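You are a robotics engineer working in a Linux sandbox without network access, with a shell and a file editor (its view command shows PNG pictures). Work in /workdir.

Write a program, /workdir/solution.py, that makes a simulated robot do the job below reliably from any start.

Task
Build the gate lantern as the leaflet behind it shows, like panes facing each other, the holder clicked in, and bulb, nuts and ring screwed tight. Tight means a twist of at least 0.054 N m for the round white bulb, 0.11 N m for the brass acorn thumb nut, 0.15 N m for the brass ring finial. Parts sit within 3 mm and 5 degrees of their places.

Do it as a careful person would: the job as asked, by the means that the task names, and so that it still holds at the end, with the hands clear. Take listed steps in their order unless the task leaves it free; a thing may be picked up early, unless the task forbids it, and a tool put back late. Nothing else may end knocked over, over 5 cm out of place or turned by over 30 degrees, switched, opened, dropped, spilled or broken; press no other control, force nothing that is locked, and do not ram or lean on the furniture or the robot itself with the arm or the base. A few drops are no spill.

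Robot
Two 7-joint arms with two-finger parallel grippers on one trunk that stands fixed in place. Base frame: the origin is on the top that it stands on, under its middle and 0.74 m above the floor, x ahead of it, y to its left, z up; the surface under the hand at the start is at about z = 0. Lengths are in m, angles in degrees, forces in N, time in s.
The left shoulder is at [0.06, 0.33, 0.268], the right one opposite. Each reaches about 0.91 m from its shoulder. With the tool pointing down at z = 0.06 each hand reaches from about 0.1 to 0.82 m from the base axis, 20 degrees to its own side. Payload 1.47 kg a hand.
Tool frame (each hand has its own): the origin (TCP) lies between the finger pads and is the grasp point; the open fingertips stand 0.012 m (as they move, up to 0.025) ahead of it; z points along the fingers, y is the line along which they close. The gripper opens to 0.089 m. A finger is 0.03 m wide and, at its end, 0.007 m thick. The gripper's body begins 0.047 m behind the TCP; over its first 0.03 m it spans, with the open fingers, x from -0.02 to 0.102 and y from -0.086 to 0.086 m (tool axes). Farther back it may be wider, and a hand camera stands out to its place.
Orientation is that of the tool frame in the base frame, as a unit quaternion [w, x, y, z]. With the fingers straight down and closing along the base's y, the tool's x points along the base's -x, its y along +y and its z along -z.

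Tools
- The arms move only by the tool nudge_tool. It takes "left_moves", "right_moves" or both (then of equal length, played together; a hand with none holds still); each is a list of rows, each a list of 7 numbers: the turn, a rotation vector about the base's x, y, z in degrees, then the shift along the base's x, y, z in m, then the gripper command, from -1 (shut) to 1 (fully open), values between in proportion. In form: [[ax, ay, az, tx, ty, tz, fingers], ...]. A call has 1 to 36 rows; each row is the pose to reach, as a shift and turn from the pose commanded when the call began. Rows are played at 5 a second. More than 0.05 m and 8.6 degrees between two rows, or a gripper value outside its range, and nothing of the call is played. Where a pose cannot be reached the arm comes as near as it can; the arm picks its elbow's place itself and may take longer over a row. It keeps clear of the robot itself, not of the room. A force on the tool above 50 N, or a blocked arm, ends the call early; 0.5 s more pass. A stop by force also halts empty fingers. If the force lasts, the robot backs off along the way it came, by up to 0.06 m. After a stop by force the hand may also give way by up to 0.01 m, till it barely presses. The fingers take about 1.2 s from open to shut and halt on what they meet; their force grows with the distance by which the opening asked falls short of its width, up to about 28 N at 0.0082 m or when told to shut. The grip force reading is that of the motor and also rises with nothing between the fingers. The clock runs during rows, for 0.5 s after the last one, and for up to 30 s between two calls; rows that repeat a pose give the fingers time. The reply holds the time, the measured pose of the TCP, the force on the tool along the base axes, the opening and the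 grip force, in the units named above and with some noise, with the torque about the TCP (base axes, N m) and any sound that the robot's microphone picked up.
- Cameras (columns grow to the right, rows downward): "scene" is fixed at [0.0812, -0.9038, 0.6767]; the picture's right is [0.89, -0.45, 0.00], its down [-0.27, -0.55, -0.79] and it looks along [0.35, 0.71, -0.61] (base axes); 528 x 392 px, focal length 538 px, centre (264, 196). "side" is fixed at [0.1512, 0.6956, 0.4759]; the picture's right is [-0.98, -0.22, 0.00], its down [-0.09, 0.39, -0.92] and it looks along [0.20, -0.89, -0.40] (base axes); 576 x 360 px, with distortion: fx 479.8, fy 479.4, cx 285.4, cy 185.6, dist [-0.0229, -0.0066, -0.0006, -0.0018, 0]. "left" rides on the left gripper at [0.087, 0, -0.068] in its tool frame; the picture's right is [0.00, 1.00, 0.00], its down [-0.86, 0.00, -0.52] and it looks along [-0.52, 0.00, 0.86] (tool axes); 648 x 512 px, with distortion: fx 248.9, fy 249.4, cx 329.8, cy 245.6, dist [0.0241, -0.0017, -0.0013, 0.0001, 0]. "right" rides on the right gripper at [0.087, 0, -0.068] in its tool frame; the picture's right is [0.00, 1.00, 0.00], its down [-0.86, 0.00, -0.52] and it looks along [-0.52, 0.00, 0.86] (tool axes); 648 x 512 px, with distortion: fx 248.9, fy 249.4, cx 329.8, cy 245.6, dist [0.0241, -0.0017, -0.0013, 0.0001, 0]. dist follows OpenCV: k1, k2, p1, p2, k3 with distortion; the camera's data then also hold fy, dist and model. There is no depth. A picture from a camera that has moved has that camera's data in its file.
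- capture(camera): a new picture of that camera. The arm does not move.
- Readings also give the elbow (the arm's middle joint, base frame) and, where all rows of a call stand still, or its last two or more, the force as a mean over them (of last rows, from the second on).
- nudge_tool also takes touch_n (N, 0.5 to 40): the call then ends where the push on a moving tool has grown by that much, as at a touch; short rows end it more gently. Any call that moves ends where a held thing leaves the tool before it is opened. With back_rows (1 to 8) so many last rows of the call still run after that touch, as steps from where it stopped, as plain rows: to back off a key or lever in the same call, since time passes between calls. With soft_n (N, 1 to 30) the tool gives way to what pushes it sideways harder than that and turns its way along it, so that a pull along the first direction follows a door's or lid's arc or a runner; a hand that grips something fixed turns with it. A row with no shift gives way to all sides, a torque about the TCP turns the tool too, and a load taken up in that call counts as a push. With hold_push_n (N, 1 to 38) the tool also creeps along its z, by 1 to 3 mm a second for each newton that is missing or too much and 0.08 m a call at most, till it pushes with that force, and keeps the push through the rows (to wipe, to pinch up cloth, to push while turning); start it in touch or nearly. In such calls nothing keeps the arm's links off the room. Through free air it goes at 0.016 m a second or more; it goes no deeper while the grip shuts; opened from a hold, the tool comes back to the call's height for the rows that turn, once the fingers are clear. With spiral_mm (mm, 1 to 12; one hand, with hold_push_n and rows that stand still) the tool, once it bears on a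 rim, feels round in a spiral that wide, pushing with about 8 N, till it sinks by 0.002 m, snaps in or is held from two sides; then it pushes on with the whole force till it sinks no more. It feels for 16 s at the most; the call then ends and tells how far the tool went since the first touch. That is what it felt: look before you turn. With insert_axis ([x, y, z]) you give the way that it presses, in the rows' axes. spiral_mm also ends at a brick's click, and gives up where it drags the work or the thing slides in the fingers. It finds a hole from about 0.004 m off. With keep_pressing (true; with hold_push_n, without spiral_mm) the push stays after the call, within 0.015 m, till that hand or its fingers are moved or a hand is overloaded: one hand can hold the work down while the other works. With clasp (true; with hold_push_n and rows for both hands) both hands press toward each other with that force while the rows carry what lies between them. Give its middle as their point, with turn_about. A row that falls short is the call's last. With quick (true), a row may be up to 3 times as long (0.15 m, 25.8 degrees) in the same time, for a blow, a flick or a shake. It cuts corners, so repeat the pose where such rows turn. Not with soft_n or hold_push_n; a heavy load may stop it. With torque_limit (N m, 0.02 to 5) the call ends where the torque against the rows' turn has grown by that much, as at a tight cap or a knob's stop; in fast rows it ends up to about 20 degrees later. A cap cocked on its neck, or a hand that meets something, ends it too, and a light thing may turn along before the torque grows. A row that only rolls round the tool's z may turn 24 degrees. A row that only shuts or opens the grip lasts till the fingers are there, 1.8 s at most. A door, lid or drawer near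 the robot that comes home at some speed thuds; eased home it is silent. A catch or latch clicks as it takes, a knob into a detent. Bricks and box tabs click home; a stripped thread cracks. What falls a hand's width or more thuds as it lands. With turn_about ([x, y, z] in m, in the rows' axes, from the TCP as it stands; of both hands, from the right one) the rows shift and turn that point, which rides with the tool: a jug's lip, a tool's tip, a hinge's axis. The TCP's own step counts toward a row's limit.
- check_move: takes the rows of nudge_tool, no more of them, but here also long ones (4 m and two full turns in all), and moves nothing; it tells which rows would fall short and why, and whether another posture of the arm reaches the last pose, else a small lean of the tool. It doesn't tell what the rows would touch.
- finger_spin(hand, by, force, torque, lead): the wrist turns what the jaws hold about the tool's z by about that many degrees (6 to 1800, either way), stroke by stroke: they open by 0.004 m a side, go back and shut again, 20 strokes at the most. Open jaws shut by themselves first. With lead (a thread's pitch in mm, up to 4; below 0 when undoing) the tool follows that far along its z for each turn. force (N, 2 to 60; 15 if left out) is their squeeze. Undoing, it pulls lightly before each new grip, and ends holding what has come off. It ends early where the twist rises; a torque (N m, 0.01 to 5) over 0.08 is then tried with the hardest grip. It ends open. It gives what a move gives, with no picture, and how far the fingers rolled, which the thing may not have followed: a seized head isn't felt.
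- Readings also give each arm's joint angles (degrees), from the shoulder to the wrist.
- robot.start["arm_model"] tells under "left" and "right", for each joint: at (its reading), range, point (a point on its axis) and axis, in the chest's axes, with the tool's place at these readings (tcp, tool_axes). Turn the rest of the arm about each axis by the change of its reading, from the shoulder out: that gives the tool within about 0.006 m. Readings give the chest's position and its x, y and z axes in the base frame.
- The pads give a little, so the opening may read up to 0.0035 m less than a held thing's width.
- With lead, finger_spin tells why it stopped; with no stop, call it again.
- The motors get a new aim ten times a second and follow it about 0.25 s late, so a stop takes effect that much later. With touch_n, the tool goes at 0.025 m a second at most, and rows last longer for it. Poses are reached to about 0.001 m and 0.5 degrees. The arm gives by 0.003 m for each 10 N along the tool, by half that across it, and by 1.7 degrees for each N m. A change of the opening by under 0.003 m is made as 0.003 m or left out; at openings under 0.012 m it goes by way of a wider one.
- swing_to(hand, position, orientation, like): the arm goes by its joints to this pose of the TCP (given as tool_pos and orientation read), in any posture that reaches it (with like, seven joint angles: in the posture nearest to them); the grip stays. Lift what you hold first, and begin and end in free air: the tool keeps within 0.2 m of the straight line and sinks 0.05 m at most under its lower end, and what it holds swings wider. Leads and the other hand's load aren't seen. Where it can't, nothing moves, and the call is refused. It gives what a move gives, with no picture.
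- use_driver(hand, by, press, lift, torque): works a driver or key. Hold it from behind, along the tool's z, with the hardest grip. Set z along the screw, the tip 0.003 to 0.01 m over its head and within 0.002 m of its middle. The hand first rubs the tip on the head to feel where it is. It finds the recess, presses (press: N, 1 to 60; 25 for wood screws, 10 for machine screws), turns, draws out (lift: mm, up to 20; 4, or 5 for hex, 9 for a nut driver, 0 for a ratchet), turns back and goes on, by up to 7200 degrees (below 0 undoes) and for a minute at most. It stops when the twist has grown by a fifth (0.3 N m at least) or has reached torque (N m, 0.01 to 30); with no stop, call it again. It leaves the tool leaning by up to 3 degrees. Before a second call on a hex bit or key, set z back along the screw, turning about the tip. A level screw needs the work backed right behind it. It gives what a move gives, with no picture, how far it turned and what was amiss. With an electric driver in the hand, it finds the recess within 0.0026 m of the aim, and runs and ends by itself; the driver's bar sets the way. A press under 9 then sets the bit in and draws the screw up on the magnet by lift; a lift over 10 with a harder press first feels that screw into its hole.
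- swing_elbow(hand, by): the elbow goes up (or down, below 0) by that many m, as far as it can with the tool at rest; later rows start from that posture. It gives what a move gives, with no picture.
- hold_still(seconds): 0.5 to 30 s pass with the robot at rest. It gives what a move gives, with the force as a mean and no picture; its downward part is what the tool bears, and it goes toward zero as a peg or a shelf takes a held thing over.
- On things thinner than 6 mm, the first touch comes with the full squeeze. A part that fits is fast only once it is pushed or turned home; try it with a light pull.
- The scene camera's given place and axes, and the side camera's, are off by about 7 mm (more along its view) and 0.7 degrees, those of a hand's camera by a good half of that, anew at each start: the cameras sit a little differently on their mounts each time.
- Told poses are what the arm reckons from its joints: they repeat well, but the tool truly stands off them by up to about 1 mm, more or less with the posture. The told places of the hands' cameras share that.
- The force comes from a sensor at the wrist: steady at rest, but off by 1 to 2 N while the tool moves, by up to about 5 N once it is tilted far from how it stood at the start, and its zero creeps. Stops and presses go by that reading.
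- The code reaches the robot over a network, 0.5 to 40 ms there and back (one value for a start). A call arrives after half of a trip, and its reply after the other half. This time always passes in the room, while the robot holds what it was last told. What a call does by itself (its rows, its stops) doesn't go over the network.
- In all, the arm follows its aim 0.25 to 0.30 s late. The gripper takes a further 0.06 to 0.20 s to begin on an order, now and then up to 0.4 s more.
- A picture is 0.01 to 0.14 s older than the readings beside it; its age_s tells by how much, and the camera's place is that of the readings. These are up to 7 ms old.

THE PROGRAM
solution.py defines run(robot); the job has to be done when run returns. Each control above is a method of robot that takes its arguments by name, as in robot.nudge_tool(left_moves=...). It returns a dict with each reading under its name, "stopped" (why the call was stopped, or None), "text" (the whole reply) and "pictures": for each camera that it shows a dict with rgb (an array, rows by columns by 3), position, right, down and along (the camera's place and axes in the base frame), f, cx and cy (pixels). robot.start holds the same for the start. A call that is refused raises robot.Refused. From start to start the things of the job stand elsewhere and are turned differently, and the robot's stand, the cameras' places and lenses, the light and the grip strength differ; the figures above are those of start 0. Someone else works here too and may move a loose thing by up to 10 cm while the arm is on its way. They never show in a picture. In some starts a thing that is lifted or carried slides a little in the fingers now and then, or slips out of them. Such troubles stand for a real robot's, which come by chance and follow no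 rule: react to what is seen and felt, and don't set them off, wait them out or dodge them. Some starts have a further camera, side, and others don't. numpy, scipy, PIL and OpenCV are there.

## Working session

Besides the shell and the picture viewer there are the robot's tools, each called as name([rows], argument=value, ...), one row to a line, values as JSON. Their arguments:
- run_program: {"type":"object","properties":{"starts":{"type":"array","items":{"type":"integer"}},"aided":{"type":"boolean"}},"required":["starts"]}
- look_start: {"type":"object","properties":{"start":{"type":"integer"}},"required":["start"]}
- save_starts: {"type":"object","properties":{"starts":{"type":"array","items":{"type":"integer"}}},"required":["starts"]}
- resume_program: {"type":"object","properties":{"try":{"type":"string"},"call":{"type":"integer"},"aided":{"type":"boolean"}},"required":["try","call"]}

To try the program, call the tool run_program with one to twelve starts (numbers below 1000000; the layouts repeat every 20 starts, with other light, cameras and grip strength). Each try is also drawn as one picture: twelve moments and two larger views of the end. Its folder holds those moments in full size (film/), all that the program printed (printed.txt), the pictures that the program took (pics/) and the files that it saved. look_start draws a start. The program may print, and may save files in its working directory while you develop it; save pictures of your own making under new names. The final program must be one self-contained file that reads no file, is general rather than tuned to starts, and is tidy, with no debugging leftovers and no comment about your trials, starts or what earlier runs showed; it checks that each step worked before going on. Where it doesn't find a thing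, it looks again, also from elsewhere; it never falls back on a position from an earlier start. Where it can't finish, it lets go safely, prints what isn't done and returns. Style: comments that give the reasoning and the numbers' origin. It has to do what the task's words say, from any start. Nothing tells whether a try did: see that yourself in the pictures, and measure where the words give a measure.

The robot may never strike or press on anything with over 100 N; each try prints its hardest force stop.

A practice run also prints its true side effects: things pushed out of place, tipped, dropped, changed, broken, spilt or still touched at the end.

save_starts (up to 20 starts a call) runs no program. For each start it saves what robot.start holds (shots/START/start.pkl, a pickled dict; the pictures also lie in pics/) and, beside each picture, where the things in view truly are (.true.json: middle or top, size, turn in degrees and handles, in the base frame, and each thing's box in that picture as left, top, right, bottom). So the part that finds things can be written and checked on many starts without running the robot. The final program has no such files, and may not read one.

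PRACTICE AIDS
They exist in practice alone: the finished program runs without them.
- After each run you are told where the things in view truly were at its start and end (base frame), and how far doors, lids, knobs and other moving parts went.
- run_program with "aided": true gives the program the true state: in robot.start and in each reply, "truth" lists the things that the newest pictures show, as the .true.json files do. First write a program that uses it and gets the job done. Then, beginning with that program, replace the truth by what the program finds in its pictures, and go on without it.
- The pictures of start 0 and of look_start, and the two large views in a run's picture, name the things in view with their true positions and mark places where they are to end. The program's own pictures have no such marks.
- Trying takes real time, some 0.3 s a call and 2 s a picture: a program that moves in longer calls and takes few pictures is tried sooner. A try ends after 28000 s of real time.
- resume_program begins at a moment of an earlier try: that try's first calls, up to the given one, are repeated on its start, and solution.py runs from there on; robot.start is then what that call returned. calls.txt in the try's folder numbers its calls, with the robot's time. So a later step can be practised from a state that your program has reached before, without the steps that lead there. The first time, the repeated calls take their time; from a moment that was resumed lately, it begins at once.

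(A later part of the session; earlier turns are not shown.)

```bash
cd /workdir; for s in 0 10 16; do echo == $s; awk '/== SEAT 0/,/== SEAT 3/' runs/027_start$s/printed.txt | grep -E "snap|click|stroke|TRUTH|PULL|peck|seated|CONFIRM|short" | sed 's/j=\[[^]]*\] ez=[0-9.]*//' | cut -c1-200; done
```

```text
== 0
  peck [-0.6 -0.2] short 8.1 entry 14.0
  short 5.4 [ 0.6 -0.3  0. ] [-0.07  0.02  0.  ] [-0.3  0.   5.4]
  short 5.4 [0.4 0.2 0.3] [-0.05  0.06  0.01] [-0.3  0.1  5.4]
   [57] t=120.6 nudge l 1  p=[350.6, -156.8, 83.9] F=[-0.7, -0.7, 11.5] Mz=0.0 w=25.6/27.5  heard: snap
  CONFIRM lamp holder [ 0.  -0.  -0.3] 0.1 0.76
  peck [-0.   0.6] short 4.3 entry 45.0
  short 0.3 [0.4 0.4 0.5] [-0.02  0.07  0.  ] [ 0.3 -0.8  0.3]
  CONFIRM reflector [ 0.4 -0.4  0.5] 0.1 0.68
  peck [-0.7  0.2] short 9.0 entry 18.0
  stroke 288 8 {} 6.5 [ 0.1 -0.9  2.4] [-0.17  0.15  0.01] False
    TRUTH [(0.1, 142.0, 0)]
  PULL -2.0 0.0 6.5
  stroke 288 16 {'torque_limit': 0.05} 4.1 [-0.4 -1.1 -0.1] [-0.17  0.15  0.01] False
    TRUTH [(0.098, -146.0, 0)]
  stroke 288 16 {'torque_limit': 0.05} 1.8 [ 0.4 -2.1 -0.1] [-0.26  0.07  0.01] False
    TRUTH [(0.096, -75.0, 0)]
  stroke 112 16 {'torque_limit': 0.05} 1.3 [ 1.  -0.3  0.3] [-0.07 -0.03 -0.01] False
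    TRUTH [(0.095, 174.0, 0)]
  stroke 89 6 {'torque_limit': 0.05} 0.4 [1.2 0.2 0.2] [-0.05  0.04 -0.05] True
    TRUTH [(0.094, 85.0, 0)]
  seated with 12 left
  stroke 2 2 {'torque_limit': 0.0648} 0.4 [0.3 0.2 0.3] [-0.05  0.07 -0.06] True
    TRUTH [(0.094, 83.0, 0)]
  stroke 4 4 {} 0.4 [0.6 0.  0.1] [0.   0.08 0.06] False
    TRUTH [(0.094, 79.0, 0)]
  CONFIRM bulb [0.1 0.3 0.3] 0.0 0.73
== 10
  peck [-0.7  0.1] short 7.4 entry 14.0
  short 4.3 [-0.9 -0.6  0.1] [0.02 0.05 0.01] [-0.1  0.1  4.3]
  short 4.3 [-0.4 -0.7  0.5] [0.01 0.08 0.01] [0.  0.2 4.3]
   [72] t=164.1 nudge r 1  p=[350.7, -54.8, 80.5] F=[-1.3, -3.1, 14.5] Mz=0.02 w=25.9/23.0  heard: snap
  CONFIRM lamp holder [ 0.5  0.2 -0.4] 0.1 0.68
  peck [-0.  -0.1] short 4.6 entry 45.0
  short 0.4 [-0.1  0.1  0.4] [ 0.02 -0.01  0.  ] [ 0.2 -0.6  0.4]
  CONFIRM reflector [-0.2 -0.   0.4] 0.3 0.72
  peck [0.7 0.4] short 8.3 entry 18.0
  stroke 280 8 {} 5.7 [-0.5 -0.5  3.3] [-0.04 -0.02  0.02] False
    TRUTH [(0.1, 125.0, 0)]
  PULL -1.7 0.0 5.7
  stroke 288 16 {'torque_limit': 0.05} 4.3 [ 0.  -0.9  2.7] [-0.11  0.05  0.01] False
    TRUTH [(0.098, -163.0, 0)]
  stroke 288 16 {'torque_limit': 0.05} 1.4 [ 0.4  0.1 -0.3] [-0.05  0.04  0.  ] False
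    TRUTH [(0.096, -92.0, 0)]
  stroke 112 16 {'torque_limit': 0.05} 0.6 [0.  0.4 0.1] [-0.03 -0.03 -0.01] False
    TRUTH [(0.095, 156.0, 0)]
  stroke 98 6 {'torque_limit': 0.05} -0.2 [ 0.1 -0.2  0.1] [-0.03  0.08 -0.04] True
    TRUTH [(0.094, 58.0, 0)]
  seated with 3 left
  stroke 1 2 {'torque_limit': 0.0648} -0.2 [-0.1  0.  -0.2] [ 0.02 -0.02 -0.06] True
    TRUTH [(0.094, 57.0, 0)]
  stroke 3 4 {} -0.3 [-0.1  0.6 -0.2] [-0.08 -0.03  0.07] False
    TRUTH [(0.094, 53.0, 0)]
  CONFIRM bulb [-0.   0.1  0.2] 0.1 0.73
== 16
  peck [-0.   0.1] short 8.4 entry 14.0
  short 5.0 [0.8 0.2 0.4] [-0.05 -0.03  0.  ] [0.2 0.1 5. ]
  short 5.0 [ 0.2 -0.1  0.5] [-0.08 -0.02  0.02] [0.1 0.2 5. ]
   [75] t=169.0 nudge r 1  p=[352.4, -53.8, 83.1] F=[1.3, -0.1, 11.8] Mz=0.0 w=26.0/22.8  heard: snap
  CONFIRM lamp holder [ 0.3  0.4 -0.3] 0.1 0.67
  peck [ 0.2 -0.1] short 5.4 entry 45.0
  short -0.2 [ 0.   1.  -0.1] [-0.12  0.   -0.01] [ 0.7  0.1 -0.2]
  CONFIRM reflector [ 0.7 -0.2  0. ] 0.3 0.81
  peck [ 0.2 -0.2] short 9.3 entry 18.0
  stroke 280 8 {} 6.7 [-0.6  0.4  3.8] [-0.01  0.1   0.  ] False
    TRUTH [(0.101, 125.0, 0)]
  PULL -2.4 0.0 6.6
  stroke 288 16 {'torque_limit': 0.05} 4.2 [ 0.5  0.4 -0.5] [-0.1   0.04  0.  ] False
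    TRUTH [(0.098, -163.0, 0)]
  stroke 288 16 {'torque_limit': 0.05} 1.4 [ 0.5  0.6 -0.4] [-0.07  0.06 -0.02] False
    TRUTH [(0.096, -91.0, 0)]
  stroke 112 16 {'torque_limit': 0.05} 1.0 [ 0.7 -0.2 -0.2] [-0.06  0.   -0.01] False
    TRUTH [(0.095, 156.0, 0)]
  stroke 97 6 {'torque_limit': 0.05} 0.2 [ 0.7  0.7 -0.8] [-0.12 -0.03 -0.07] True
    TRUTH [(0.095, 59.0, 0)]
  seated with 4 left
  stroke 2 2 {'torque_limit': 0.0648} 0.2 [ 0.3  1.  -0.7] [-0.1   0.03 -0.03] True
    TRUTH [(0.095, 58.0, 0)]
  stroke 4 4 {} 0.2 [ 0.4  0.6 -0.4] [-0.1   0.07  0.06] False
    TRUTH [(0.095, 54.0, 0)]
  CONFIRM bulb [-0.1  0.2  0.2] 0.0 0.7
```

```bash
cd /workdir; awk '/== SEAT 0/,/== SEAT 1/' runs/027_start6/printed.txt | sed 's/j=\[[^]]*\] ez=[0-9.]*//' | cut -c1-200 | tail -32 | head -27; awk '/PULL/{f=1} f' runs/027_start6/printed.txt | head -30 | sed 's/j=\[[^]]*\] ez=[0-9.]*//' | cut -c1-200; ls runs/027_start6; for s in 0 10 16; do awk '/== SEAT 0/,/== SEAT 1/' runs/027_start$s/printed.txt | sed 's/j=\[[^]]*\] ez=[0-9.]*//' | cut -c1-200 | tail -18 | head -10; echo; done
```

```text
   [60] t=152.9 nudge l 4  p=[360.4, 27.2, 289.1] F=[-0.8, -0.2, -0.7] Mz=0.09 w=37.5/0.1  
   [61] t=153.9 nudge l 2  p=[359.8, 76.5, 338.5] F=[-0.4, -0.2, -0.3] Mz=0.05 w=37.5/0.1  
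   [62] t=157.8 nudge l 17  p=[298.4, 470.7, 300.2] F=[-0.2, 0.0, -0.2] Mz=0.0 w=37.5/0.1  
  place score 6.0
   [63] t=160.8 nudge r 12  p=[351.1, -103.7, 108.5] F=[0.8, -0.3, 0.2] Mz=-0.01 w=26.0/27.3  
   [64] capture right
  load [-2.02 -0.23  0.28] [ 0.22 -1.15  0.  ] 0.57
  lantern [ 349.49 -104.85   11.6 ] [ 0.03 -0.01  0.06] 0.66
   [65] t=161.7 nudge r 1  p=[351.2, -105.2, 101.2] F=[0.5, -0.4, 0.2] Mz=-0.01 w=26.0/27.8  
   [66] t=164.8 nudge r 12 {'touch_n': 3} p=[351.5, -104.7, 89.7] F=[-0.4, -0.4, 2.1] Mz=0.0 w=26.0/27.7  
  peck [0.4 0.4] short 7.4 entry 14.0
   [67] t=166.4 nudge r 10 {'touch_n': 6} p=[351.9, -104.3, 86.9] F=[1.2, 0.1, 0.6] Mz=-0.01 w=26.0/27.9  stopped in row 6: TOUCH
  short 4.6 [1.2 0.1 0.6] [ 0.09  0.1  -0.01] [0.2 0.4 4.6]
   [68] t=167.8 nudge r 8 {'touch_n': 6} p=[351.6, -104.0, 86.8] F=[1.2, -0.1, 0.6] Mz=0.0 w=26.0/27.2  stopped in row 4: TOUCH
  short 4.5 [ 1.2 -0.1  0.6] [0.07 0.11 0.  ] [-0.2  0.7  4.5]
   [69] t=168.6 nudge r 1  p=[351.6, -104.2, 86.8] F=[0.1, 1.5, 4.2] Mz=-0.01 w=26.0/27.3  
   [70] t=169.3 nudge r 1  p=[351.7, -104.3, 86.8] F=[-2.3, 1.8, 9.0] Mz=0.0 w=26.0/27.4  
   [71] t=170.1 nudge r 1  p=[352.3, -104.2, 86.2] F=[-2.7, 1.3, 12.0] Mz=0.0 w=26.0/27.8  
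   [72] t=170.8 nudge r 1  p=[353.0, -104.1, 85.5] F=[-1.7, 1.3, 13.4] Mz=0.01 w=26.0/28.0  
   [73] t=171.6 nudge r 1  p=[353.2, -104.2, 85.2] F=[2.1, 2.2, 13.7] Mz=-0.01 w=26.0/27.8  
   [74] t=172.3 nudge r 1  p=[353.1, -104.0, 84.9] F=[1.2, 1.8, 18.1] Mz=-0.01 w=26.0/27.3  
   [75] t=173.1 nudge r 1  p=[351.0, -104.7, 81.1] F=[3.0, 3.3, 13.8] Mz=-0.01 w=26.0/27.9  heard: snap
   [76] t=173.9 nudge r 1  p=[351.2, -104.6, 81.0] F=[-2.5, 2.3, 19.5] Mz=-0.06 w=26.0/27.4  
   [77] t=174.8 nudge r 2  p=[351.1, -104.7, 81.0] F=[-0.8, 1.6, 0.8] Mz=0.06 w=26.0/27.7  
   [78] t=176.0 nudge r 1  p=[351.2, -105.5, 80.8] F=[0.6, -0.2, 0.5] Mz=0.0 w=37.5/0.1  
   [79] t=177.1 nudge r 3  p=[351.1, -105.8, 111.4] F=[0.6, -0.6, 0.1] Mz=-0.02 w=37.5/0.0  
   [80] t=178.3 nudge r 1  p=[351.1, -105.9, 111.3] F=[0.6, -0.6, 0.2] Mz=-0.02 w=49.5/0.1  
  PULL -0.1 0.0 6.8
   [124] t=275.0 nudge l 36  p=[349.8, -104.3, 146.6] F=[-0.4, 0.2, -0.5] Mz=-0.01 w=39.5/27.4  heard: pop
   [125] t=276.1 nudge l 3  p=[350.1, -105.0, 148.3] F=[-0.3, 0.3, -0.9] Mz=-0.01 w=39.5/27.5  
   [126] t=278.1 nudge l 3  p=[349.8, -104.9, 146.7] F=[-0.1, -0.3, -0.7] Mz=0.0 w=39.5/27.3  
   [127] t=280.5 nudge l 13 {'touch_n': 3} p=[349.5, -104.9, 141.4] F=[-0.3, 0.2, -0.6] Mz=0.0 w=39.5/26.8  stopped in row 9: TOUCH
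  peck [ 0.4 -0.1] short 15.2 entry 18.0
   [128] t=281.6 nudge l 3  p=[349.8, -105.6, 144.5] F=[-0.6, -0.2, -0.6] Mz=0.0 w=39.5/27.6  
   [129] t=283.4 nudge l 11 {'touch_n': 3} p=[349.7, -105.7, 141.7] F=[-0.4, 0.4, -0.2] Mz=-0.01 w=39.5/26.5  stopped in row 6: TOUCH
  peck [-0.4  0.1] short 15.5 entry 18.0
   [130] t=284.6 nudge l 3  p=[349.8, -105.7, 144.5] F=[-0.2, 0.1, -0.7] Mz=-0.01 w=39.5/27.4  
   [131] t=286.4 nudge l 11 {'touch_n': 3} p=[349.1, -106.0, 141.3] F=[-0.1, 0.0, -0.1] Mz=-0.01 w=39.5/26.8  stopped in row 7: TOUCH
  peck [-0.7 -0.5] short 15.1 entry 18.0
   [132] t=287.6 nudge l 3  p=[349.2, -104.2, 144.5] F=[-0.2, -0.7, -0.5] Mz=-0.01 w=39.5/27.4  
   [133] t=289.4 nudge l 11 {'touch_n': 3} p=[349.4, -104.4, 141.5] F=[-0.2, -0.7, -1.1] Mz=0.0 w=39.5/27.1  stopped in row 6: TOUCH
  peck [ 0.9 -0.1] short 15.3 entry 18.0
   [134] t=290.6 nudge l 3  p=[350.1, -106.2, 144.9] F=[-0.5, 0.2, -0.9] Mz=-0.01 w=39.5/27.3  
   [135] t=292.3 nudge l 11 {'touch_n': 3} p=[349.4, -106.1, 141.5] F=[-0.6, 0.0, 0.0] Mz=-0.01 w=39.5/27.1  stopped in row 6: TOUCH
  peck [-0.8 -0.2] short 15.3 entry 18.0
   [136] t=293.4 nudge l 3  p=[349.8, -107.3, 144.7] F=[-0.2, 0.0, -0.5] Mz=-0.01 w=39.5/27.3  
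   [137] t=295.3 nudge l 11 {'touch_n': 3} p=[349.6, -107.2, 141.3] F=[-0.7, -0.1, -0.9] Mz=0.0 w=39.5/27.5  stopped in row 7: TOUCH
  peck [-1.9  0. ] short 15.1 entry 18.0
   [138] t=296.5 nudge l 3  p=[351.7, -104.6, 145.2] F=[-0.5, -0.7, -0.3] Mz=-0.01 w=39.5/26.8  
   [139] t=298.3 nudge l 11 {'touch_n': 3} p=[351.0, -105.4, 141.2] F=[-1.2, -0.7, 0.1] Mz=0.0 w=39.5/27.6  stopped in row 7: TOUCH
  peck [-0.1  1.4] short 15.0 entry 18.0
   [140] t=299.5 nudge l 3  p=[350.3, -102.6, 144.8] F=[0.0, -0.7, -0.5] Mz=-0.01 w=39.5/27.5  
   [141] t=301.2 nudge l 10 {'touch_n': 3} p=[350.7, -102.5, 141.4] F=[0.2, -0.7, -0.4] Mz=0.0 w=39.5/27.4  stopped in row 6: TOUCH
  peck [2.8 1.2] short 15.2 entry 18.0
   [142] t=302.4 nudge l 3  p=[349.3, -102.9, 144.4] F=[0.2, -0.1, -0.6] Mz=-0.01 w=39.5/27.1  
   [143] t=304.2 nudge l 11 {'touch_n': 3} p=[349.5, -103.7, 141.5] F=[-0.1, 0.0, -0.2] Mz=-0.01 w=39.5/27.6  stopped in row 6: TOUCH
  peck [ 1.6 -0. ] short 15.3 entry 18.0
calls.txt
film
film.png
looks.pkl
pics
printed.txt
solution.py
state_0_38.pkl
state_1_81.pkl
state_2_192.pkl
state_2_219.pkl
state_2_246.pkl
state_2_273.pkl
state_2_97.pkl
  short 5.4 [0.4 0.2 0.3] [-0.05  0.06  0.01] [-0.3  0.1  5.4]
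   [51] t=116.3 nudge l 1  p=[350.3, -155.9, 88.7] F=[-0.6, 1.8, 3.8] Mz=-0.01 w=25.6/27.4  
   [52] t=117.0 nudge l 1  p=[350.3, -156.0, 88.7] F=[-1.6, 3.0, 7.4] Mz=0.01 w=25.6/27.7  
   [53] t=117.7 nudge l 1  p=[350.4, -156.0, 88.4] F=[-2.5, 3.2, 9.8] Mz=0.0 w=25.6/27.6  
   [54] t=118.5 nudge l 1  p=[350.8, -156.2, 87.9] F=[-2.7, 3.4, 11.1] Mz=0.0 w=25.6/27.5  
   [55] t=119.2 nudge l 1  p=[351.0, -157.0, 87.4] F=[-2.1, 3.4, 13.3] Mz=0.0 w=25.6/27.4  
   [56] t=119.9 nudge l 1  p=[350.9, -156.7, 87.0] F=[-2.2, 1.9, 14.4] Mz=0.02 w=25.6/27.3  
   [57] t=120.6 nudge l 1  p=[350.6, -156.8, 83.9] F=[-0.7, -0.7, 11.5] Mz=0.0 w=25.6/27.5  heard: snap
   [58] t=121.5 nudge l 1  p=[350.6, -156.7, 83.1] F=[-1.5, -1.6, 12.4] Mz=0.05 w=25.6/26.9  
   [59] t=122.4 nudge l 2  p=[350.6, -156.7, 83.1] F=[1.5, -2.4, -1.5] Mz=0.01 w=25.6/27.6  

  short 4.3 [-0.9 -0.6  0.1] [0.02 0.05 0.01] [-0.1  0.1  4.3]
   [67] t=160.2 nudge r 7 {'touch_n': 6} p=[349.8, -54.9, 85.9] F=[-0.4, -0.7, 0.5] Mz=0.01 w=25.9/22.2  stopped in row 3: TOUCH
  short 4.3 [-0.4 -0.7  0.5] [0.01 0.08 0.01] [0.  0.2 4.3]
   [68] t=161.0 nudge r 1  p=[349.7, -54.5, 85.8] F=[-3.0, -2.5, 7.1] Mz=0.01 w=25.9/22.4  
   [69] t=161.8 nudge r 1  p=[350.9, -54.9, 84.6] F=[-3.1, -2.7, 9.9] Mz=0.01 w=25.9/22.6  
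   [70] t=162.6 nudge r 1  p=[350.7, -54.8, 84.1] F=[-2.8, -3.9, 13.5] Mz=0.0 w=25.9/22.4  
   [71] t=163.4 nudge r 1  p=[350.7, -54.8, 82.3] F=[-0.8, -3.5, 11.9] Mz=-0.01 w=25.9/22.2  
   [72] t=164.1 nudge r 1  p=[350.7, -54.8, 80.5] F=[-1.3, -3.1, 14.5] Mz=0.02 w=25.9/23.0  heard: snap
   [73] t=164.9 nudge r 1  p=[350.7, -54.6, 80.4] F=[-2.1, -5.2, 19.9] Mz=0.08 w=25.9/22.6  
   [74] t=165.8 nudge r 2  p=[350.5, -54.7, 80.4] F=[-0.3, -0.1, 1.0] Mz=-0.02 w=25.9/21.8  

  short 5.0 [0.8 0.2 0.4] [-0.05 -0.03  0.  ] [0.2 0.1 5. ]
   [70] t=165.1 nudge r 8 {'touch_n': 6} p=[351.7, -54.0, 87.9] F=[0.2, -0.1, 0.5] Mz=0.02 w=26.0/22.2  stopped in row 3: TOUCH
  short 5.0 [ 0.2 -0.1  0.5] [-0.08 -0.02  0.02] [0.1 0.2 5. ]
   [71] t=165.9 nudge r 1  p=[351.6, -53.8, 87.8] F=[-0.7, -0.4, 5.6] Mz=-0.03 w=26.0/22.3  
   [72] t=166.7 nudge r 1  p=[352.3, -53.9, 87.3] F=[-1.8, -3.2, 11.1] Mz=0.01 w=26.0/23.1  
   [73] t=167.5 nudge r 1  p=[352.1, -53.5, 86.9] F=[-1.8, -2.2, 12.9] Mz=-0.01 w=26.0/22.9  
   [74] t=168.2 nudge r 1  p=[352.5, -53.7, 84.9] F=[-0.7, -1.4, 11.9] Mz=0.0 w=26.0/22.7  
   [75] t=169.0 nudge r 1  p=[352.4, -53.8, 83.1] F=[1.3, -0.1, 11.8] Mz=0.0 w=26.0/22.8  heard: snap
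   [76] t=169.8 nudge r 1  p=[352.5, -53.7, 82.7] F=[0.3, 0.1, 15.7] Mz=0.0 w=26.0/22.1  
   [77] t=170.7 nudge r 2  p=[352.1, -53.9, 82.7] F=[2.4, 1.0, 0.2] Mz=-0.01 w=26.0/22.1  
```

```bash
cd /workdir; for s in 0 10; do echo == $s; awk '/== SEAT 3 /,0' runs/027_start$s/printed.txt | grep -E "SEAT|PULL|peck|seated|CONFIRM|short|Trouble|load|stroke.* (1.5|3|6|3.0) \{" | sed 's/j=\[[^]]*\] ez=[0-9.]*//; s/torque_limit/TL/' | cut -c1-110; done
```

```text
== 0
== SEAT 3 post
  load [-0.29  0.24  0.11] [-0.23 -0.06  0.03] 0.52
  peck [ 0.7 -0.5] short 101.6 entry 110.0
  short -0.6 [0.2 0.6 0.6] [-0.03  0.09  0.  ] [-0.2 -0.1 -0.6]
  CONFIRM post [-0.1 -0.3 -0.3] 0.3 0.5
== SEAT 4 post
  load [-0.85  0.14  0.02] [-0.14  0.09  0.04] 0.5
  peck [ 0.2 -0.5] short 102.0 entry 110.0
  short -0.9 [-0.7  0.5  0.2] [-0.02  0.08  0.01] [-0.5 -0.1 -0.9]
  CONFIRM post [ 0.4 -0.5 -0.1] 0.4 0.44
== SEAT 5 post
  load [-0.14  0.1  -0.09] [-0.17  0.35 -0.01] 0.54
  load [ 0.06  0.03 -0.  ] [-0.03  0.04 -0.04] 0.5
  peck [-0.9  0.7] short 101.6 entry 110.0
  short -1.0 [0.5 0.9 0.6] [-0.03  0.04  0.  ] [ 0.2 -0.2 -1. ]
  CONFIRM post [-0.2 -0.3 -0. ] 0.1 0.48
== SEAT 6 post
  load [ 0.3  -0.39  0.21] [ 0.22  0.17 -0.18] 0.55
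  peck [-0.8 -0. ] short 102.1 entry 110.0
  short -0.7 [-0.1 -0.6  0.5] [-0.05  0.09  0.  ] [ 0.4 -0.3 -0.7]
  CONFIRM post [ 0.4 -0.  -0.1] 0.0 0.55
== SEAT 7 amber pane
  load [-0.04 -0.08  0.18] [ 0.    0.04 -0.2 ] 0.69
  load [ 0.38 -0.18  0.01] [0.08 0.2  0.1 ] 0.68
  peck [-0.5  1. ] short 87.7 entry 89.0
  peck [-0.5  0.1] short 87.9 entry 89.0
  peck [ 0.8 -0.2] short 88.0 entry 89.0
  peck [0.1 0.2] short 82.2 entry 89.0
  short -0.7 [0.2 0.5 0.6] [-0.02  0.08  0.  ] [-0.1 -0.1 -0.7]
  CONFIRM amber pane [ 0.5 -0.3 -0.2] 0.0 0.91
== SEAT 8 amber pane
  load [-0.86 -0.2   0.2 ] [ 0.05 -0.09 -0.05] 0.69
  peck [-0.8 -0. ] short 81.6 entry 89.0
  short -1.5 [0.9 0.8 0.5] [-0.05  0.02  0.  ] [-0.4 -0.7 -1.5]
  CONFIRM amber pane [-0.3 -0.9  0.3] 0.1 0.89
== SEAT 9 opal pane
  load [-0.55  0.04  0.  ] [-0.1   0.14 -0.06] 0.78
  peck [-0.4  0.1] short 81.6 entry 89.0
  short -0.7 [0.2 0.4 0.2] [-0.02  0.11  0.01] [ 0.4 -0.6 -0.7]
  CONFIRM opal pane [ 0.7 -0.3 -0.2] 0.1 0.96
== SEAT 10 opal pane
  load [-1.46  0.02 -0.03] [-0.09 -0.57 -0.05] 0.73
  peck [0.8 0.2] short 81.7 entry 89.0
  short 0.3 [0.5 0.6 0.6] [0.01 0.1  0.  ] [ 0.4 -0.3  0.3]
  CONFIRM opal pane [-0.6 -0.2 -0.1] 0.2 0.97
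== SEAT 11 top frame
  load [-0.57 -0.14 -0.43] [-0.02 -0.09 -0.32] 0.81
  load [ 0.04 -0.01 -0.05] [-0.08 -0.01 -0.06] 0.8
  peck [-0.1  0. ] short 7.6 entry 15.0
  short -0.3 [0.4 0.6 0.8] [-0.12  0.06  0.  ] [ 0.9  0.5 -0.3]
  CONFIRM top frame [ 0.1  0.6 -0.5] 0.2 0.8
== SEAT 12 nut
  load [-0.27  0.08 -0.03] [-0.07  0.01 -0.  ] 0.65
  peck [ 0.1 -0.1] short 5.4 entry 9.0
  PULL -1.9 0.0 4.1
  stroke 96 6 {'TL': 0.07} 0.1 [0.6 0.6 0.1] [ 0.02  0.14 -0.07] True
  seated with -3 left
  stroke 12 3 {'TL': 0.132} 0.1 [ 0.7 -0.1  0. ] [ 0.03  0.16 -0.08] True
  stroke 120 6 {} -0.4 [1.6 0.6 0.2] [-0.01  0.14  0.04] False
  CONFIRM nut [-1.  -0.7  0.3] 0.0 0.78
== SEAT 13 nut
  load [-0.27 -0.16 -0.04] [ 0.04 -0.03  0.  ] 0.53
  peck [-0.3  0. ] short 5.4 entry 9.0
  PULL -2.6 0.0 4.1
  stroke 91 6 {'TL': 0.07} 0.1 [0.7 0.6 0.6] [-0.03  0.15 -0.07] True
  seated with 3 left
  stroke 24 3 {'TL': 0.132} 0.1 [1.  0.7 0.4] [-0.09  0.09 -0.09] True
  stroke 120 6 {} -0.9 [0.8 4.2 0.7] [0.   0.07 0.1 ] False
  CONFIRM nut [-0.5 -0.3  0.2] 0.0 0.55
== SEAT 14 nut
  load [ 0.06 -0.01 -0.08] [ 0.    0.05 -0.  ] 0.68
  peck [-0.3 -0.1] short 4.3 entry 9.0
  PULL -3.4 0.0 3.1
  stroke 82 6 {'TL': 0.07} -0.0 [0.3 0.2 1. ] [-0.01  0.18 -0.08] True
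  seated with 11 left
  stroke 29 3 {'TL': 0.132} -0.1 [0.8 0.1 0.6] [-0.04  0.12 -0.15] True
  stroke 119 6 {} -0.8 [ 1.  -0.2  1. ] [0.   0.22 0.05] False
  CONFIRM nut [-0.2 -0.2  0. ] 0.0 0.6
== SEAT 15 nut
  load [0.45 0.06 0.01] [0.02 0.04 0.  ] 0.72
  peck [-0.2 -0.3] short 4.9 entry 9.0
  PULL -0.7 0.0 3.6
  peck [0.3 0.4] short 8.8 entry 9.0
  peck [-1.  -0.4] short 9.9 entry 9.0
  peck [ 1.1 -0.2] short 6.4 entry 9.0
  PULL -1.6 0.0 5.3
  stroke 107 6 {'TL': 0.07} -0.1 [ 0.9 -0.4  0.7] [ 0.01  0.19 -0.08] True
  seated with -14 left
  stroke 23 3 {'TL': 0.132} -0.6 [0.9 0.1 1.1] [-0.03  0.19 -0.13] True
  stroke 120 6 {} -1.1 [0.8 0.6 0.7] [-0.1   0.17  0.07] False
  CONFIRM nut [-0.5 -0.9  0.3] 0.0 0.67
== SEAT 16 roof
  load [ 0.25 -0.29 -0.5 ] [0.25 0.42 0.27] 0.63
  peck [ 0.7 -0.3] short 4.7 entry 6.7
  short 0.4 [1.1 0.3 0.9] [-0.14  0.17 -0.02] [ 0.5 -0.1  0.4]
  CONFIRM roof [0.5 0.4 0.5] 0.1 0.63
== SEAT 17 rain disc
  load [-0.17 -0.15 -0.21] [ 0.17 -0.32  0.  ] 0.65
  peck [-0.1 -0.2] short 14.8 entry 17.0
  peck [0.5 0.8] short 15.8 entry 17.0
  peck [ 2.4 -0.6] short 17.0 entry 17.0
  peck [-1.1  0.3] short 8.8 entry 17.0
  short -0.1 [1.  0.5 0.7] [-0.12  0.19 -0.03] [-0.3 -0.  -0.1]
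  CONFIRM rain disc [-0.  -0.3  0.4] 0.1 0.75
== SEAT 18 ring finial
  load [ 0.07 -0.04 -0.16] [ 0.05 -0.03 -0.  ] 0.67
  load [-0.33 -0.08 -0.07] [0.03 0.18 0.08] 0.67
  load [ 0.    0.02 -0.01] [-0.01  0.01 -0.01] 0.68
  peck [-0.9  0.2] short 4.2 entry 7.5
  PULL 0.2 0.0 3.2
  stroke 92 6 {'TL': 0.08} 0.3 [0.5 2.1 0.4] [-0.16  0.22 -0.05] True
  seated with 2 left
  stroke 11 1.5 {'TL': 0.18} 0.3 [1.5 1.1 0. ] [-0.12  0.21 -0.01] True
  stroke 6 3.0 {} 0.3 [1.1 1.3 0.4] [-0.17  0.19  0.27] False
  CONFIRM ring finial [ 0.3  0.3 -0.8] 0.2 0.7
== 10
== SEAT 3 post
  load [0.51 0.16 0.23] [-0.11 -0.05  0.15] 0.55
  peck [0.1 0.4] short 102.5 entry 110.0
  short -0.0 [0.2 0.  0.5] [0.03 0.05 0.  ] [ 0.4 -0.  -0. ]
  CONFIRM post [-0.   0.2  0.1] 0.5 0.51
== SEAT 4 post
  load [-0.47 -0.56  0.01] [ 0.27 -0.03 -0.14] 0.57
  peck [-0.1  0.9] short 101.9 entry 110.0
  short 0.4 [-0.2  0.   0.4] [0.07 0.06 0.  ] [ 0.5 -0.4  0.4]
  CONFIRM post [ 0.2 -0.7 -0. ] 0.1 0.45
== SEAT 5 post
  load [-0.43  0.18 -0.  ] [-0.15 -0.02  0.06] 0.56
  peck [-0.2 -0.3] short 101.6 entry 110.0
  short 0.3 [-0.7  0.3  0.3] [0.   0.12 0.  ] [-0.1 -0.2  0.3]
  CONFIRM post [0.4 0.1 0.1] 0.4 0.55
== SEAT 6 post
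  load [ 0.32 -0.14  0.36] [ 0.04  0.06 -0.  ] 0.62
  peck [-0.3  0.4] short 102.2 entry 110.0
  short 0.1 [ 0.6 -0.9  0.6] [-0.02  0.03 -0.01] [ 0.3 -0.1  0.1]
  CONFIRM post [ 0.   0.3 -0. ] 0.0 0.57
== SEAT 7 amber pane
  load [-1.33 -0.49  0.36] [ 0.2  -0.27  0.02] 0.77
  load [0.4  0.06 0.03] [-0.1   0.28 -0.04] 0.74
  peck [-0.1  0. ] short 82.3 entry 89.0
  short 0.5 [-0.2 -0.2  0.2] [ 0.03 -0.01  0.01] [ 0.4 -0.3  0.5]
  CONFIRM amber pane [ 0.1  0.3 -0. ] 0.1 0.93
== SEAT 8 amber pane
  load [-0.14 -0.34  0.13] [ 0.12 -0.08  0.02] 0.76
  peck [-0.4  0.5] short 88.6 entry 89.0
  peck [ 0.3 -0.1] short 88.0 entry 89.0
  peck [-0.3 -0.5] short 81.9 entry 89.0
  short -0.1 [0.  0.4 0.7] [ 0.03 -0.01  0.01] [-0.4 -0.4 -0.1]
  CONFIRM amber pane [ 0.1  0.5 -0. ] 0.2 0.93
== SEAT 9 opal pane
  load [-0.75 -0.12  0.02] [-0.01 -0.43  0.04] 0.81
  peck [-0.2  0.4] short 82.1 entry 89.0
  short -0.1 [0.3 0.4 0.3] [-0.02  0.1   0.  ] [-0.1 -0.2 -0.1]
  CONFIRM opal pane [-0.3  0.   0. ] 0.2 0.97
== SEAT 10 opal pane
  load [-0.37 -0.17  0.29] [ 0.04 -0.2   0.1 ] 0.81
  peck [0.1 0.2] short 82.1 entry 89.0
  short 0.0 [0.1 0.2 0.2] [0.04 0.03 0.  ] [0.3 0.3 0. ]
  CONFIRM opal pane [0.1 0.5 0.3] 0.2 0.97
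== SEAT 11 top frame
  load [-0.11 -0.13  0.25] [-0.04 -0.25 -0.16] 0.79
  peck [0.3 0.6] short 7.1 entry 15.0
  short 0.3 [ 0.1 -0.1  0.3] [-0.05  0.02 -0.01] [0.2 0.3 0.3]
  CONFIRM top frame [ 0.2 -0.8  0. ] 0.1 0.79
== SEAT 12 nut
   [273] t=520.4 nudge r 5 {'touch_n': 4.0} p=[229.9, -221.5, 58.3] F=[0.1, -0.1, 0.2] Mz=-0.01 w=29.5/0.0  ri
Trouble: the fingers did not close on the nut.
== SEAT 12 nut
  load [-0.98  0.02 -0.18] [-0.05 -0.1  -0.  ] 0.7
  load [ 0.08  0.05 -0.02] [-0.1   0.03 -0.  ] 0.64
  peck [-0.4 -0.2] short 4.7 entry 9.0
  PULL -2.8 0.0 4.0
  stroke 88 6 {'TL': 0.07} 0.8 [0.1 0.  0.3] [ 0.08  0.04 -0.06] True
  seated with 4 left
  stroke 16 3 {'TL': 0.132} 0.1 [ 0.  -0.5  0.2] [ 0.06  0.07 -0.03] True
  stroke 120 6 {} -0.6 [-0.4 -0.7  0.4] [0.06 0.05 0.07] False
  CONFIRM nut [-0.  -0.4  0.2] 0.0 0.77
== SEAT 13 nut
  load [-0.93 -0.06 -0.15] [-0.01  0.02  0.  ] 0.69
  load [ 0.19 -0.06 -0.02] [ 0.01  0.06 -0.  ] 0.68
  peck [-1.  -0.4] short 4.8 entry 9.0
  PULL -2.7 0.0 4.0
  stroke 100 6 {'TL': 0.07} -0.1 [ 0.8 -0.3  0.4] [ 0.13  0.09 -0.1 ] True
  seated with -7 left
  stroke 12 3 {'TL': 0.132} 0.2 [-0.1 -0.1 -0.1] [ 0.07  0.03 -0.13] True
  stroke 120 6 {} -0.2 [0.9 0.1 0.1] [0.07 0.07 0.08] False
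  CONFIRM nut [-0.  -0.6  0.2] 0.0 0.68
== SEAT 14 nut
  load [ 0.17 -0.09 -0.  ] [ 0.05  0.04 -0.  ] 0.71
  load [-0.08 -0.03 -0.09] [0.01 0.   0.  ] 0.63
  peck [-0.5 -0.2] short 4.7 entry 9.0
  PULL -2.4 0.0 3.9
  stroke 90 6 {'TL': 0.07} 0.6 [ 0.2 -0.1 -0.1] [0.03 0.01 0.03] True
  seated with 3 left
  stroke 15 3 {'TL': 0.132} -0.2 [0.4 0.5 0. ] [ 0.    0.09 -0.07] True
  stroke 120 6 {} -0.6 [ 0.6 -0.1  0.1] [0.09 0.06 0.11] False
  CONFIRM nut [-0.  -0.5  0.1] 0.0 0.67
== SEAT 15 nut
  load [0.2  0.09 0.03] [-0.03 -0.05 -0.  ] 0.61
  peck [ 0.1 -0.3] short 5.5 entry 9.0
  PULL -2.2 0.0 4.9
  stroke 103 6 {'TL': 0.07} 0.4 [0.5 0.3 0.5] [ 0.09  0.08 -0.09] True
  seated with -10 left
  stroke 8 3 {'TL': 0.132} 0.0 [-0.3  0.   0.1] [ 0.06  0.03 -0.07] True
  stroke 120 6 {} -0.2 [ 0.8 -0.9  0. ] [0.11 0.03 0.13] False
  CONFIRM nut [-0.1 -0.3  0.1] 0.0 0.7
== SEAT 16 roof
  load [-0.16  0.02 -0.27] [ 0.13 -0.19  0.01] 0.64
  peck [ 0.3 -0.3] short 4.9 entry 6.7
  short 4.5 [ 0.2 -0.4 -1.8] [ 0.07  0.04 -0.01] [ 0.1 -0.2  4.5]
Trouble: the roof does not go home.
== SEAT 16 roof
  load [0.38 0.11 0.25] [-0.04  0.19  0.1 ] 0.63
  peck [1.1 0.4] short 2.3 entry 6.7
  short 0.8 [-0.1 -0.4  0.3] [ 0.08 -0.02 -0.01] [0.  0.2 0.8]
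  CONFIRM roof [ 0.4 -1.2  0.4] 0.2 0.62
== SEAT 17 rain disc
  load [-0.22 -0.04 -0.24] [-0.24 -0.85  0.  ] 0.68
  peck [ 0.2 -0.1] short 10.0 entry 17.0
  short 0.1 [-0.1 -0.6  0.5] [0.06 0.02 0.  ] [-0.1  0.3  0.1]
  CONFIRM rain disc [ 0.6 -0.3  0.3] 0.1 0.75
== SEAT 18 ring finial
  load [-1.65 -0.2  -0.29] [-0.01  0.94  0.21] 0.62
  load [-0.33 -0.15  0.36] [0.06 0.36 0.19] 0.64
  peck [-0.   0.1] short 5.5 entry 7.5
  PULL 5.5 0.0 4.8
  stroke 100 6 {'TL': 0.08} -0.2 [ 0.9  0.1 -0.1] [-0.01  0.   -0.07] True
  seated with -7 left
  stroke 13 1.5 {'TL': 0.18} -0.3 [0.3 0.1 0. ] [-0.03  0.03 -0.02] True
  stroke 6 3.0 {} -0.3 [ 0.  -0.1 -0.1] [-0.06  0.04  0.22] False
  CONFIRM ring finial [ 0.6 -1.5 -0.6] 0.1 0.71
```

```bash
cd /workdir; f() { sed 's/j=\[[^]]*\] ez=[0-9.]*//' | cut -c1-330; }; grep -B8 -A1 "Trouble" runs/027_start10/printed.txt | f; echo ======; grep -E "SEAT|load|Trouble|left the tool|heard" runs/027_start16/printed.txt | f | cut -c1-200 | head -70
```

```text
  grip right 6.0 2.5 -3 12 [ 0.   0.  27.5] [ 0. -0. -1.] [0.87 0.5  0.  ]
   [270] t=518.1 nudge r 10  p=[229.6, -221.9, 66.0] F=[0.3, -0.4, 0.1] Mz=-0.02 w=50.4/0.1  
   [271] capture right
  seen [ 0.  -0.7  0. ] [-0. -0.  0.] 0.58
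  grip right 6.0 2.5 -2 12 [ 0.   0.  27.5] [ 0. -0. -1.] [0.87 0.5  0.  ]
   [272] t=519.4 nudge r 3  p=[230.0, -221.4, 63.7] F=[0.2, -0.1, 0.2] Mz=-0.03 w=29.5/0.0  
   [273] t=520.4 nudge r 5 {'touch_n': 4.0} p=[229.9, -221.5, 58.3] F=[0.1, -0.1, 0.2] Mz=-0.01 w=29.5/0.0  right hand out of reach, approached as far as the arm can: row 2 (row 2: the arm would meet the robot's body; short by 0.004 m and 0.0 degrees)
   [274] t=521.5 nudge r 1  p=[229.9, -221.5, 58.2] F=[0.1, -0.2, 0.2] Mz=-0.02 w=0.0/22.4  
Trouble: the fingers did not close on the nut.
   [275] t=522.7 nudge r 1  p=[229.9, -221.5, 58.2] F=[0.1, -0.1, 0.3] Mz=-0.01 w=14.0/0.0  
--
   [493] capture right
  load [-0.16  0.02 -0.27] [ 0.13 -0.19  0.01] 0.64
  lantern [348.81 -54.31  11.91] [-0.    0.01 -0.05] 0.7
   [494] t=1051.3 nudge r 1  p=[349.7, -55.0, 200.4] F=[0.3, -0.3, -1.7] Mz=0.0 w=25.9/23.4  
   [495] t=1053.9 nudge r 10 {'touch_n': 3} p=[349.9, -54.7, 193.5] F=[0.2, -0.5, -1.7] Mz=-0.01 w=25.9/23.4  stopped in row 10: TOUCH
  peck [ 0.3 -0.3] short 4.9 entry 6.7
   [496] t=1055.2 nudge r 8 {'touch_n': 6} p=[350.0, -54.9, 193.1] F=[0.2, -0.4, -1.8] Mz=-0.01 w=25.9/23.5  stopped in row 4: TOUCH
  short 4.5 [ 0.2 -0.4 -1.8] [ 0.07  0.04 -0.01] [ 0.1 -0.2  4.5]
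Trouble: the roof does not go home.
   [497] t=1056.5 nudge r 4  p=[349.9, -55.3, 213.2] F=[0.2, -0.6, -1.7] Mz=-0.01 w=25.9/23.4  
======
== SEAT 0 lamp holder
  load [0.28 0.05 0.08] [0.03 1.6  0.  ] 0.54
  load [-1.47  0.04  0.61] [ 0.08 -0.52 -0.  ] 0.57
  load [-0.49  0.03  0.46] [-0.02 -0.14 -0.  ] 0.6
   [75] t=169.0 nudge r 1  p=[352.4, -53.8, 83.1] F=[1.3, -0.1, 11.8] Mz=0.0 w=26.0/22.8  heard: snap
== SEAT 1 reflector
  load [-1.62  0.26 -0.04] [-0.19 -0.4  -0.  ] 0.69
  load [-0.15  0.05  0.04] [-0.12 -0.17 -0.  ] 0.73
== SEAT 2 bulb
  load [-1.75  0.15 -0.03] [-0.05 -0.49 -0.  ] 0.55
  load [-0.11  0.01  0.07] [-0.01 -0.07  0.  ] 0.56
== SEAT 3 post
  load [-0.43 -0.27 -0.05] [ 0.27  0.07 -0.1 ] 0.52
== SEAT 4 post
  load [-1.38 -0.19  0.09] [ 0.19 -0.44 -0.14] 0.55
== SEAT 5 post
  load [-0.58  0.26 -0.05] [-0.1  -0.04  0.07] 0.46
== SEAT 6 post
  load [ 0.54  0.19 -0.15] [-0.07  0.74  0.06] 0.45
== SEAT 7 amber pane
  load [-0.61  0.21  0.16] [ 0.01 -0.04  0.02] 0.7
  load [ 1.18  0.08 -0.45] [-0.03  0.56 -0.08] 0.66
== SEAT 8 amber pane
  load [-0.63  0.26  0.3 ] [-0.03 -0.26  0.04] 0.67
  load [ 1.33  0.06 -0.41] [ 0.01  0.56 -0.12] 0.68
== SEAT 9 opal pane
   [243] t=466.4 nudge l 4  p=[324.4, 244.4, 135.6] F=[-0.5, 0.5, -0.5] Mz=-0.01 w=0.0/22.5  stopped in row 4: the held thing left the tool; the commanded pose is now the measured one
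Trouble: the opal pane slipped out of the fingers.
== SEAT 9 opal pane
  load [-1.42  0.33 -0.02] [-0.06 -0.53  0.  ] 0.76
Trouble: the opal pane does not go home.
== SEAT 9 opal pane
  load [-0.17  0.32 -0.01] [-0.04  0.03  0.02] 0.76
== SEAT 10 opal pane
  load [-0.16  0.29  0.19] [-0.03 -0.12  0.05] 0.76
== SEAT 11 top frame
   [350] t=664.4 nudge r 10  p=[350.3, -102.2, 180.7] F=[0.0, 0.2, 0.8] Mz=0.0 w=16.0/0.1  stopped in row 10: the held thing left the tool; the commanded pose is now the measured one
Trouble: the top frame slipped out of the fingers.
== SEAT 11 top frame
Trouble: no top frame is in sight.
== SEAT 11 top frame
Trouble: no top frame is in sight.
== SEAT 11 top frame
Trouble: no top frame is in sight.
== SEAT 11 top frame
Trouble: no top frame is in sight.
```

```bash
cd /workdir; cat dev/lib.py; cat dev/t21.py; ls runs/027_start16/pics | head; grep -h "check" runs/*/printed.txt | head -5 | cut -c1-400; awk '/== SEAT 9/{n++} n==2' runs/027_start16/printed.txt | sed 's/j=\[[^]]*\] ez=[0-9.]*//' | cut -c1-160 | tail -n +18 | head -24
```

```text
import glob,pickle,json
import numpy as np, cv2
def load(upto='99'):
    ns={}
    src=''.join(open(f).read() for f in sorted(glob.glob('/workdir/src/*.py')) if f.split('/')[-1][:2]<=upto)
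    exec(compile(src,'/workdir/solution.py','exec'),ns); return ns
def overlay(view,items,scale=4,crop=None,pad=12,size=None):
    """items: list of meshes (world)"""
    pts=[]
    for m in items:
        P=view.outline(m,[o for o in items if o is not m],spacing=1.5)[0]
        pts.append(view.project(P))
    allp=np.concatenate(pts)
    h,w=view.smooth.shape[:2]
    if crop is None:
        if len(allp)==0: crop=(0,0,w,h)
        else: crop=(max(0,int(allp[:,0].min())-pad),max(0,int(allp[:,1].min())-pad),min(w,int(allp[:,0].max())+pad),min(h,int(allp[:,1].max())+pad))
    x0,y0,x1,y1=crop
    if size: scale=size/max(x1-x0,y1-y0)
    im=np.clip(255*(view.smooth[y0:y1,x0:x1,::-1]/255)**0.75,0,255).astype(np.uint8)
    im=cv2.resize(im,None,fx=scale,fy=scale,interpolation=cv2.INTER_CUBIC)
    for uv in allp:
        u,v=(uv-[x0,y0]+0.5)*scale-0.5
        cv2.circle(im,(int(round(u*16)),int(round(v*16))),12,(0,0,255) ,-1,cv2.LINE_AA,4)
    if size:
        out=np.zeros((size,size,3),np.uint8); out[:im.shape[0],:im.shape[1]]=im[:size,:size]; im=out
    return im
def grid(ims,cols):
    h=max(i.shape[0] for i in ims); w=max(i.shape[1] for i in ims)
    rows=(len(ims)+cols-1)//cols
    out=np.zeros((rows*h,cols*w,3),np.uint8)
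    for k,i in enumerate(ims): out[k//cols*h:k//cols*h+i.shape[0],k%cols*w:k%cols*w+i.shape[1]]=i
    return out
def run_views(ns,run):
    """call number -> View for a run folder"""
    import os
    L=pickle.load(open(f'/workdir/runs/{run}/looks.pkl','rb'))
    fs=sorted((f for f in glob.glob(f'/workdir/runs/{run}/pics/*.json') if not os.path.basename(f).startswith('000') and 'true' not in f and ('left' in f or 'right' in f)),key=lambda f:int(os.path.basename(f).split('_')[0]))
    fs=fs[-len(L):] if len(fs)>len(L) else fs
    out={}; final={l['hand']:l for l in L}
    for l,f in zip(L,fs):
        pic=json.load(open(f)); pic['rgb']=cv2.imread(f[:-5]+'.png')[...,::-1]
        v=ns['View'](pic,final[l['hand']]['mount'],l['opening']); v.wood=final[l['hand']]['wood']; v.load=l['load']; v.hand=l['hand']; v.raw=pic['rgb']; out[l['n']]=v
    return out
def crop(v,P,half=0.04,size=400,gamma=0.7):
    c=v.project(P); r=half*249/max((np.linalg.inv(v.T)@np.r_[P,1])[2],0.04)
    A=np.float32([[size/(2*r),0,-(c[0]-r)*size/(2*r)],[0,size/(2*r),-(c[1]-r)*size/(2*r)]])
    im=cv2.warpAffine(np.ascontiguousarray(v.raw),A,(size,size),flags=cv2.INTER_CUBIC)
    return (255*(im[...,::-1]/255)**gamma).astype(np.uint8).copy(),A
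def crop_over(v,P,meshes=(),half=0.04,size=400,held=False,blockers=()):
    im,A=crop(v,P,half,size)
    for m in meshes:
        for uv in v.project(v.outline(m,[o for o in meshes if o is not m]+list(blockers),held,spacing=1.5)[0]):
            u,w=A@np.r_[uv,1]; cv2.circle(im,(int(round(u*16)),int(round(w*16))),12,(0,0,255),-1,cv2.LINE_AA,4)
    return im
from dims import *
ns=load(); globals().update(ns)
V=run_views(ns,'022_start9')
H=np.array([[0.2588, -0.9659, 0.0, 0.3596], [0.2492, 0.0668, 0.9661, -0.0308], [-0.9332, -0.2501, 0.258, 0.2863], [0.0, 0.0, 0.0, 1.0]])
H[:3,:3]=Rotation.from_matrix(H[:3,:3]).as_matrix()
fig=[]
def radial(v,T,z,name):
    r=np.arange(3,14.5,0.25); a=np.radians(np.arange(0,360,5))
    P=np.stack([r[:,None]*np.cos(a),r[:,None]*np.sin(a),np.full((len(r),len(a)),z)],-1)*MM
    g=sample(v.smooth,v.project(apply(T,P)))[...,1]
    print(name,' '.join(f'{x:g}:{y:.0f}' for x,y in zip(r[4:32],g.mean(1)[4:32])))
face=lambda z,s: lathe([(0,0),(13,0),(13,44.5),(0,44.5)])
for k in (97,99):
    sh=patch(4,0.5)@H[:3,:3].T; m=face(0,0); T=shifted(H,sh[likeness(m,H,[V[k]],sh).argmax()]); T=fit(m,T,[V[k]],T,(1,1,1,1,1,0.01)); print((inv(H)@T)[:3,3]); radial(V[k],T,0,'foot')
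    fig.append(crop_over(V[k],T[:3,3],[m.at(T),bore(6,0).at(T@pose(R=turn(X,180))),bore(8,0).at(T@pose(R=turn(X,180)))],0.018,400))
T=pose([0.299,0.0985,0.012]); T=fit(m,T,[V[90]],T,(1,1,0.3,.01,.01,.01)); radial(V[90],T,44.5,'top')
fig.append(crop_over(V[90],apply(T,[0,0,0.0445]),[m.at(T),bore(7,44.51).at(T),bore(9,44.51).at(T)],0.018,400))
cv2.imwrite('../v/a.png',grid(fig,3))
000_left.json
000_left.png
000_right.json
000_right.png
000_scene.json
000_scene.png
000_side.json
000_side.png
005_right.json
005_right.png
   [47] check every row is in reach
  peck [ 0.8 -0.7] short 88.8 entry 89.0
   [278] t=527.6 nudge l 3  p=[394.5, -56.2, 222.2] F=[0.0, 1.0, -0.7] Mz=-0.01 w=2.7/24.8  
   [279] t=529.7 nudge l 10 {'touch_n': 3} p=[394.6, -56.4, 217.9] F=[0.1, 0.7, 0.5] Mz=-0.01 w=2.7/24.9  stopped in row 8: TOUCH
  peck [1.5 0.9] short 88.6 entry 89.0
   [280] t=531.7 nudge l 3  p=[396.1, -54.7, 219.6] F=[-0.2, 0.8, -0.8] Mz=0.0 w=2.7/25.0  
   [281] t=533.2 nudge l 10 {'touch_n': 3} p=[396.2, -55.0, 218.5] F=[-0.2, 0.8, 0.0] Mz=-0.01 w=2.7/24.7  stopped in row 5: TOUCH
  peck [ 0.1 -0.7] short 89.2 entry 89.0
   [282] t=534.4 nudge l 3  p=[395.2, -55.4, 221.1] F=[0.0, 0.9, -0.7] Mz=-0.01 w=2.7/25.3  
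   [283] t=537.1 nudge l 11 {'touch_n': 3} p=[395.5, -55.4, 211.5] F=[-0.3, 0.4, -0.4] Mz=0.0 w=2.7/25.1  
  peck [ 0.4 -0. ] short 82.2 entry 89.0
   [284] t=542.1 nudge l 25 {'touch_n': 6} p=[396.0, -56.3, 133.2] F=[-0.4, 0.8, 0.4] Mz=-0.01 w=2.7/25.3  stopped in row 22: TOUCH
  short 3.9 [-0.4  0.8  0.4] [-0.09 -0.03 -0.01] [ 0.4 -0.1  3.9]
   [285] t=543.5 nudge l 7 {'touch_n': 6} p=[395.8, -56.1, 133.2] F=[-0.7, 0.5, 0.6] Mz=0.01 w=2.7/24.8  stopped in row 4: TOUCH
  short 3.9 [-0.7  0.5  0.6] [ 0.   -0.04  0.01] [ 0.3 -0.   3.9]
Trouble: the opal pane does not go home.
   [286] t=544.8 nudge l 4  p=[395.4, -55.2, 153.9] F=[-0.1, 0.8, -0.5] Mz=-0.01 w=2.7/25.0  
   [287] t=548.4 nudge l 15  p=[324.4, 240.9, 140.8] F=[0.1, 0.4, -0.3] Mz=-0.01 w=2.7/24.9  
   [288] t=552.5 nudge l 22 {'touch_n': 4.0} p=[324.4, 241.2, 109.6] F=[-0.1, 0.5, 0.1] Mz=0.0 w=2.7/24.9  stopped in row 18: TOUCH
   [289] t=553.7 nudge l 1  p=[324.3, 241.2, 109.5] F=[-0.2, 0.7, -0.6] Mz=0.0 w=14.7/0.1  
   [290] t=554.8 nudge l 3  p=[324.0, 240.7, 139.9] F=[0.2, 0.8, -0.3] Mz=-0.01 w=14.7/0.1  
   [291] t=558.4 nudge l 15  p=[298.3, 470.1, 301.1] F=[-0.4, 0.7, -0.2] Mz=-0.01 w=14.7/0.0  
   [292] t=560.4 nudge r 3  p=[399.3, -402.1, 260.1] F=[-0.2, -0.1, 0.6] Mz=0.01 w=88.8/0.1  
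   [293] capture right
   [294] t=563.4 nudge r 12  p=[250.0, -280.6, 260.5] F=[-0.4, 0.4, 0.6] Mz=0.0 w=88.8/0.0  
```

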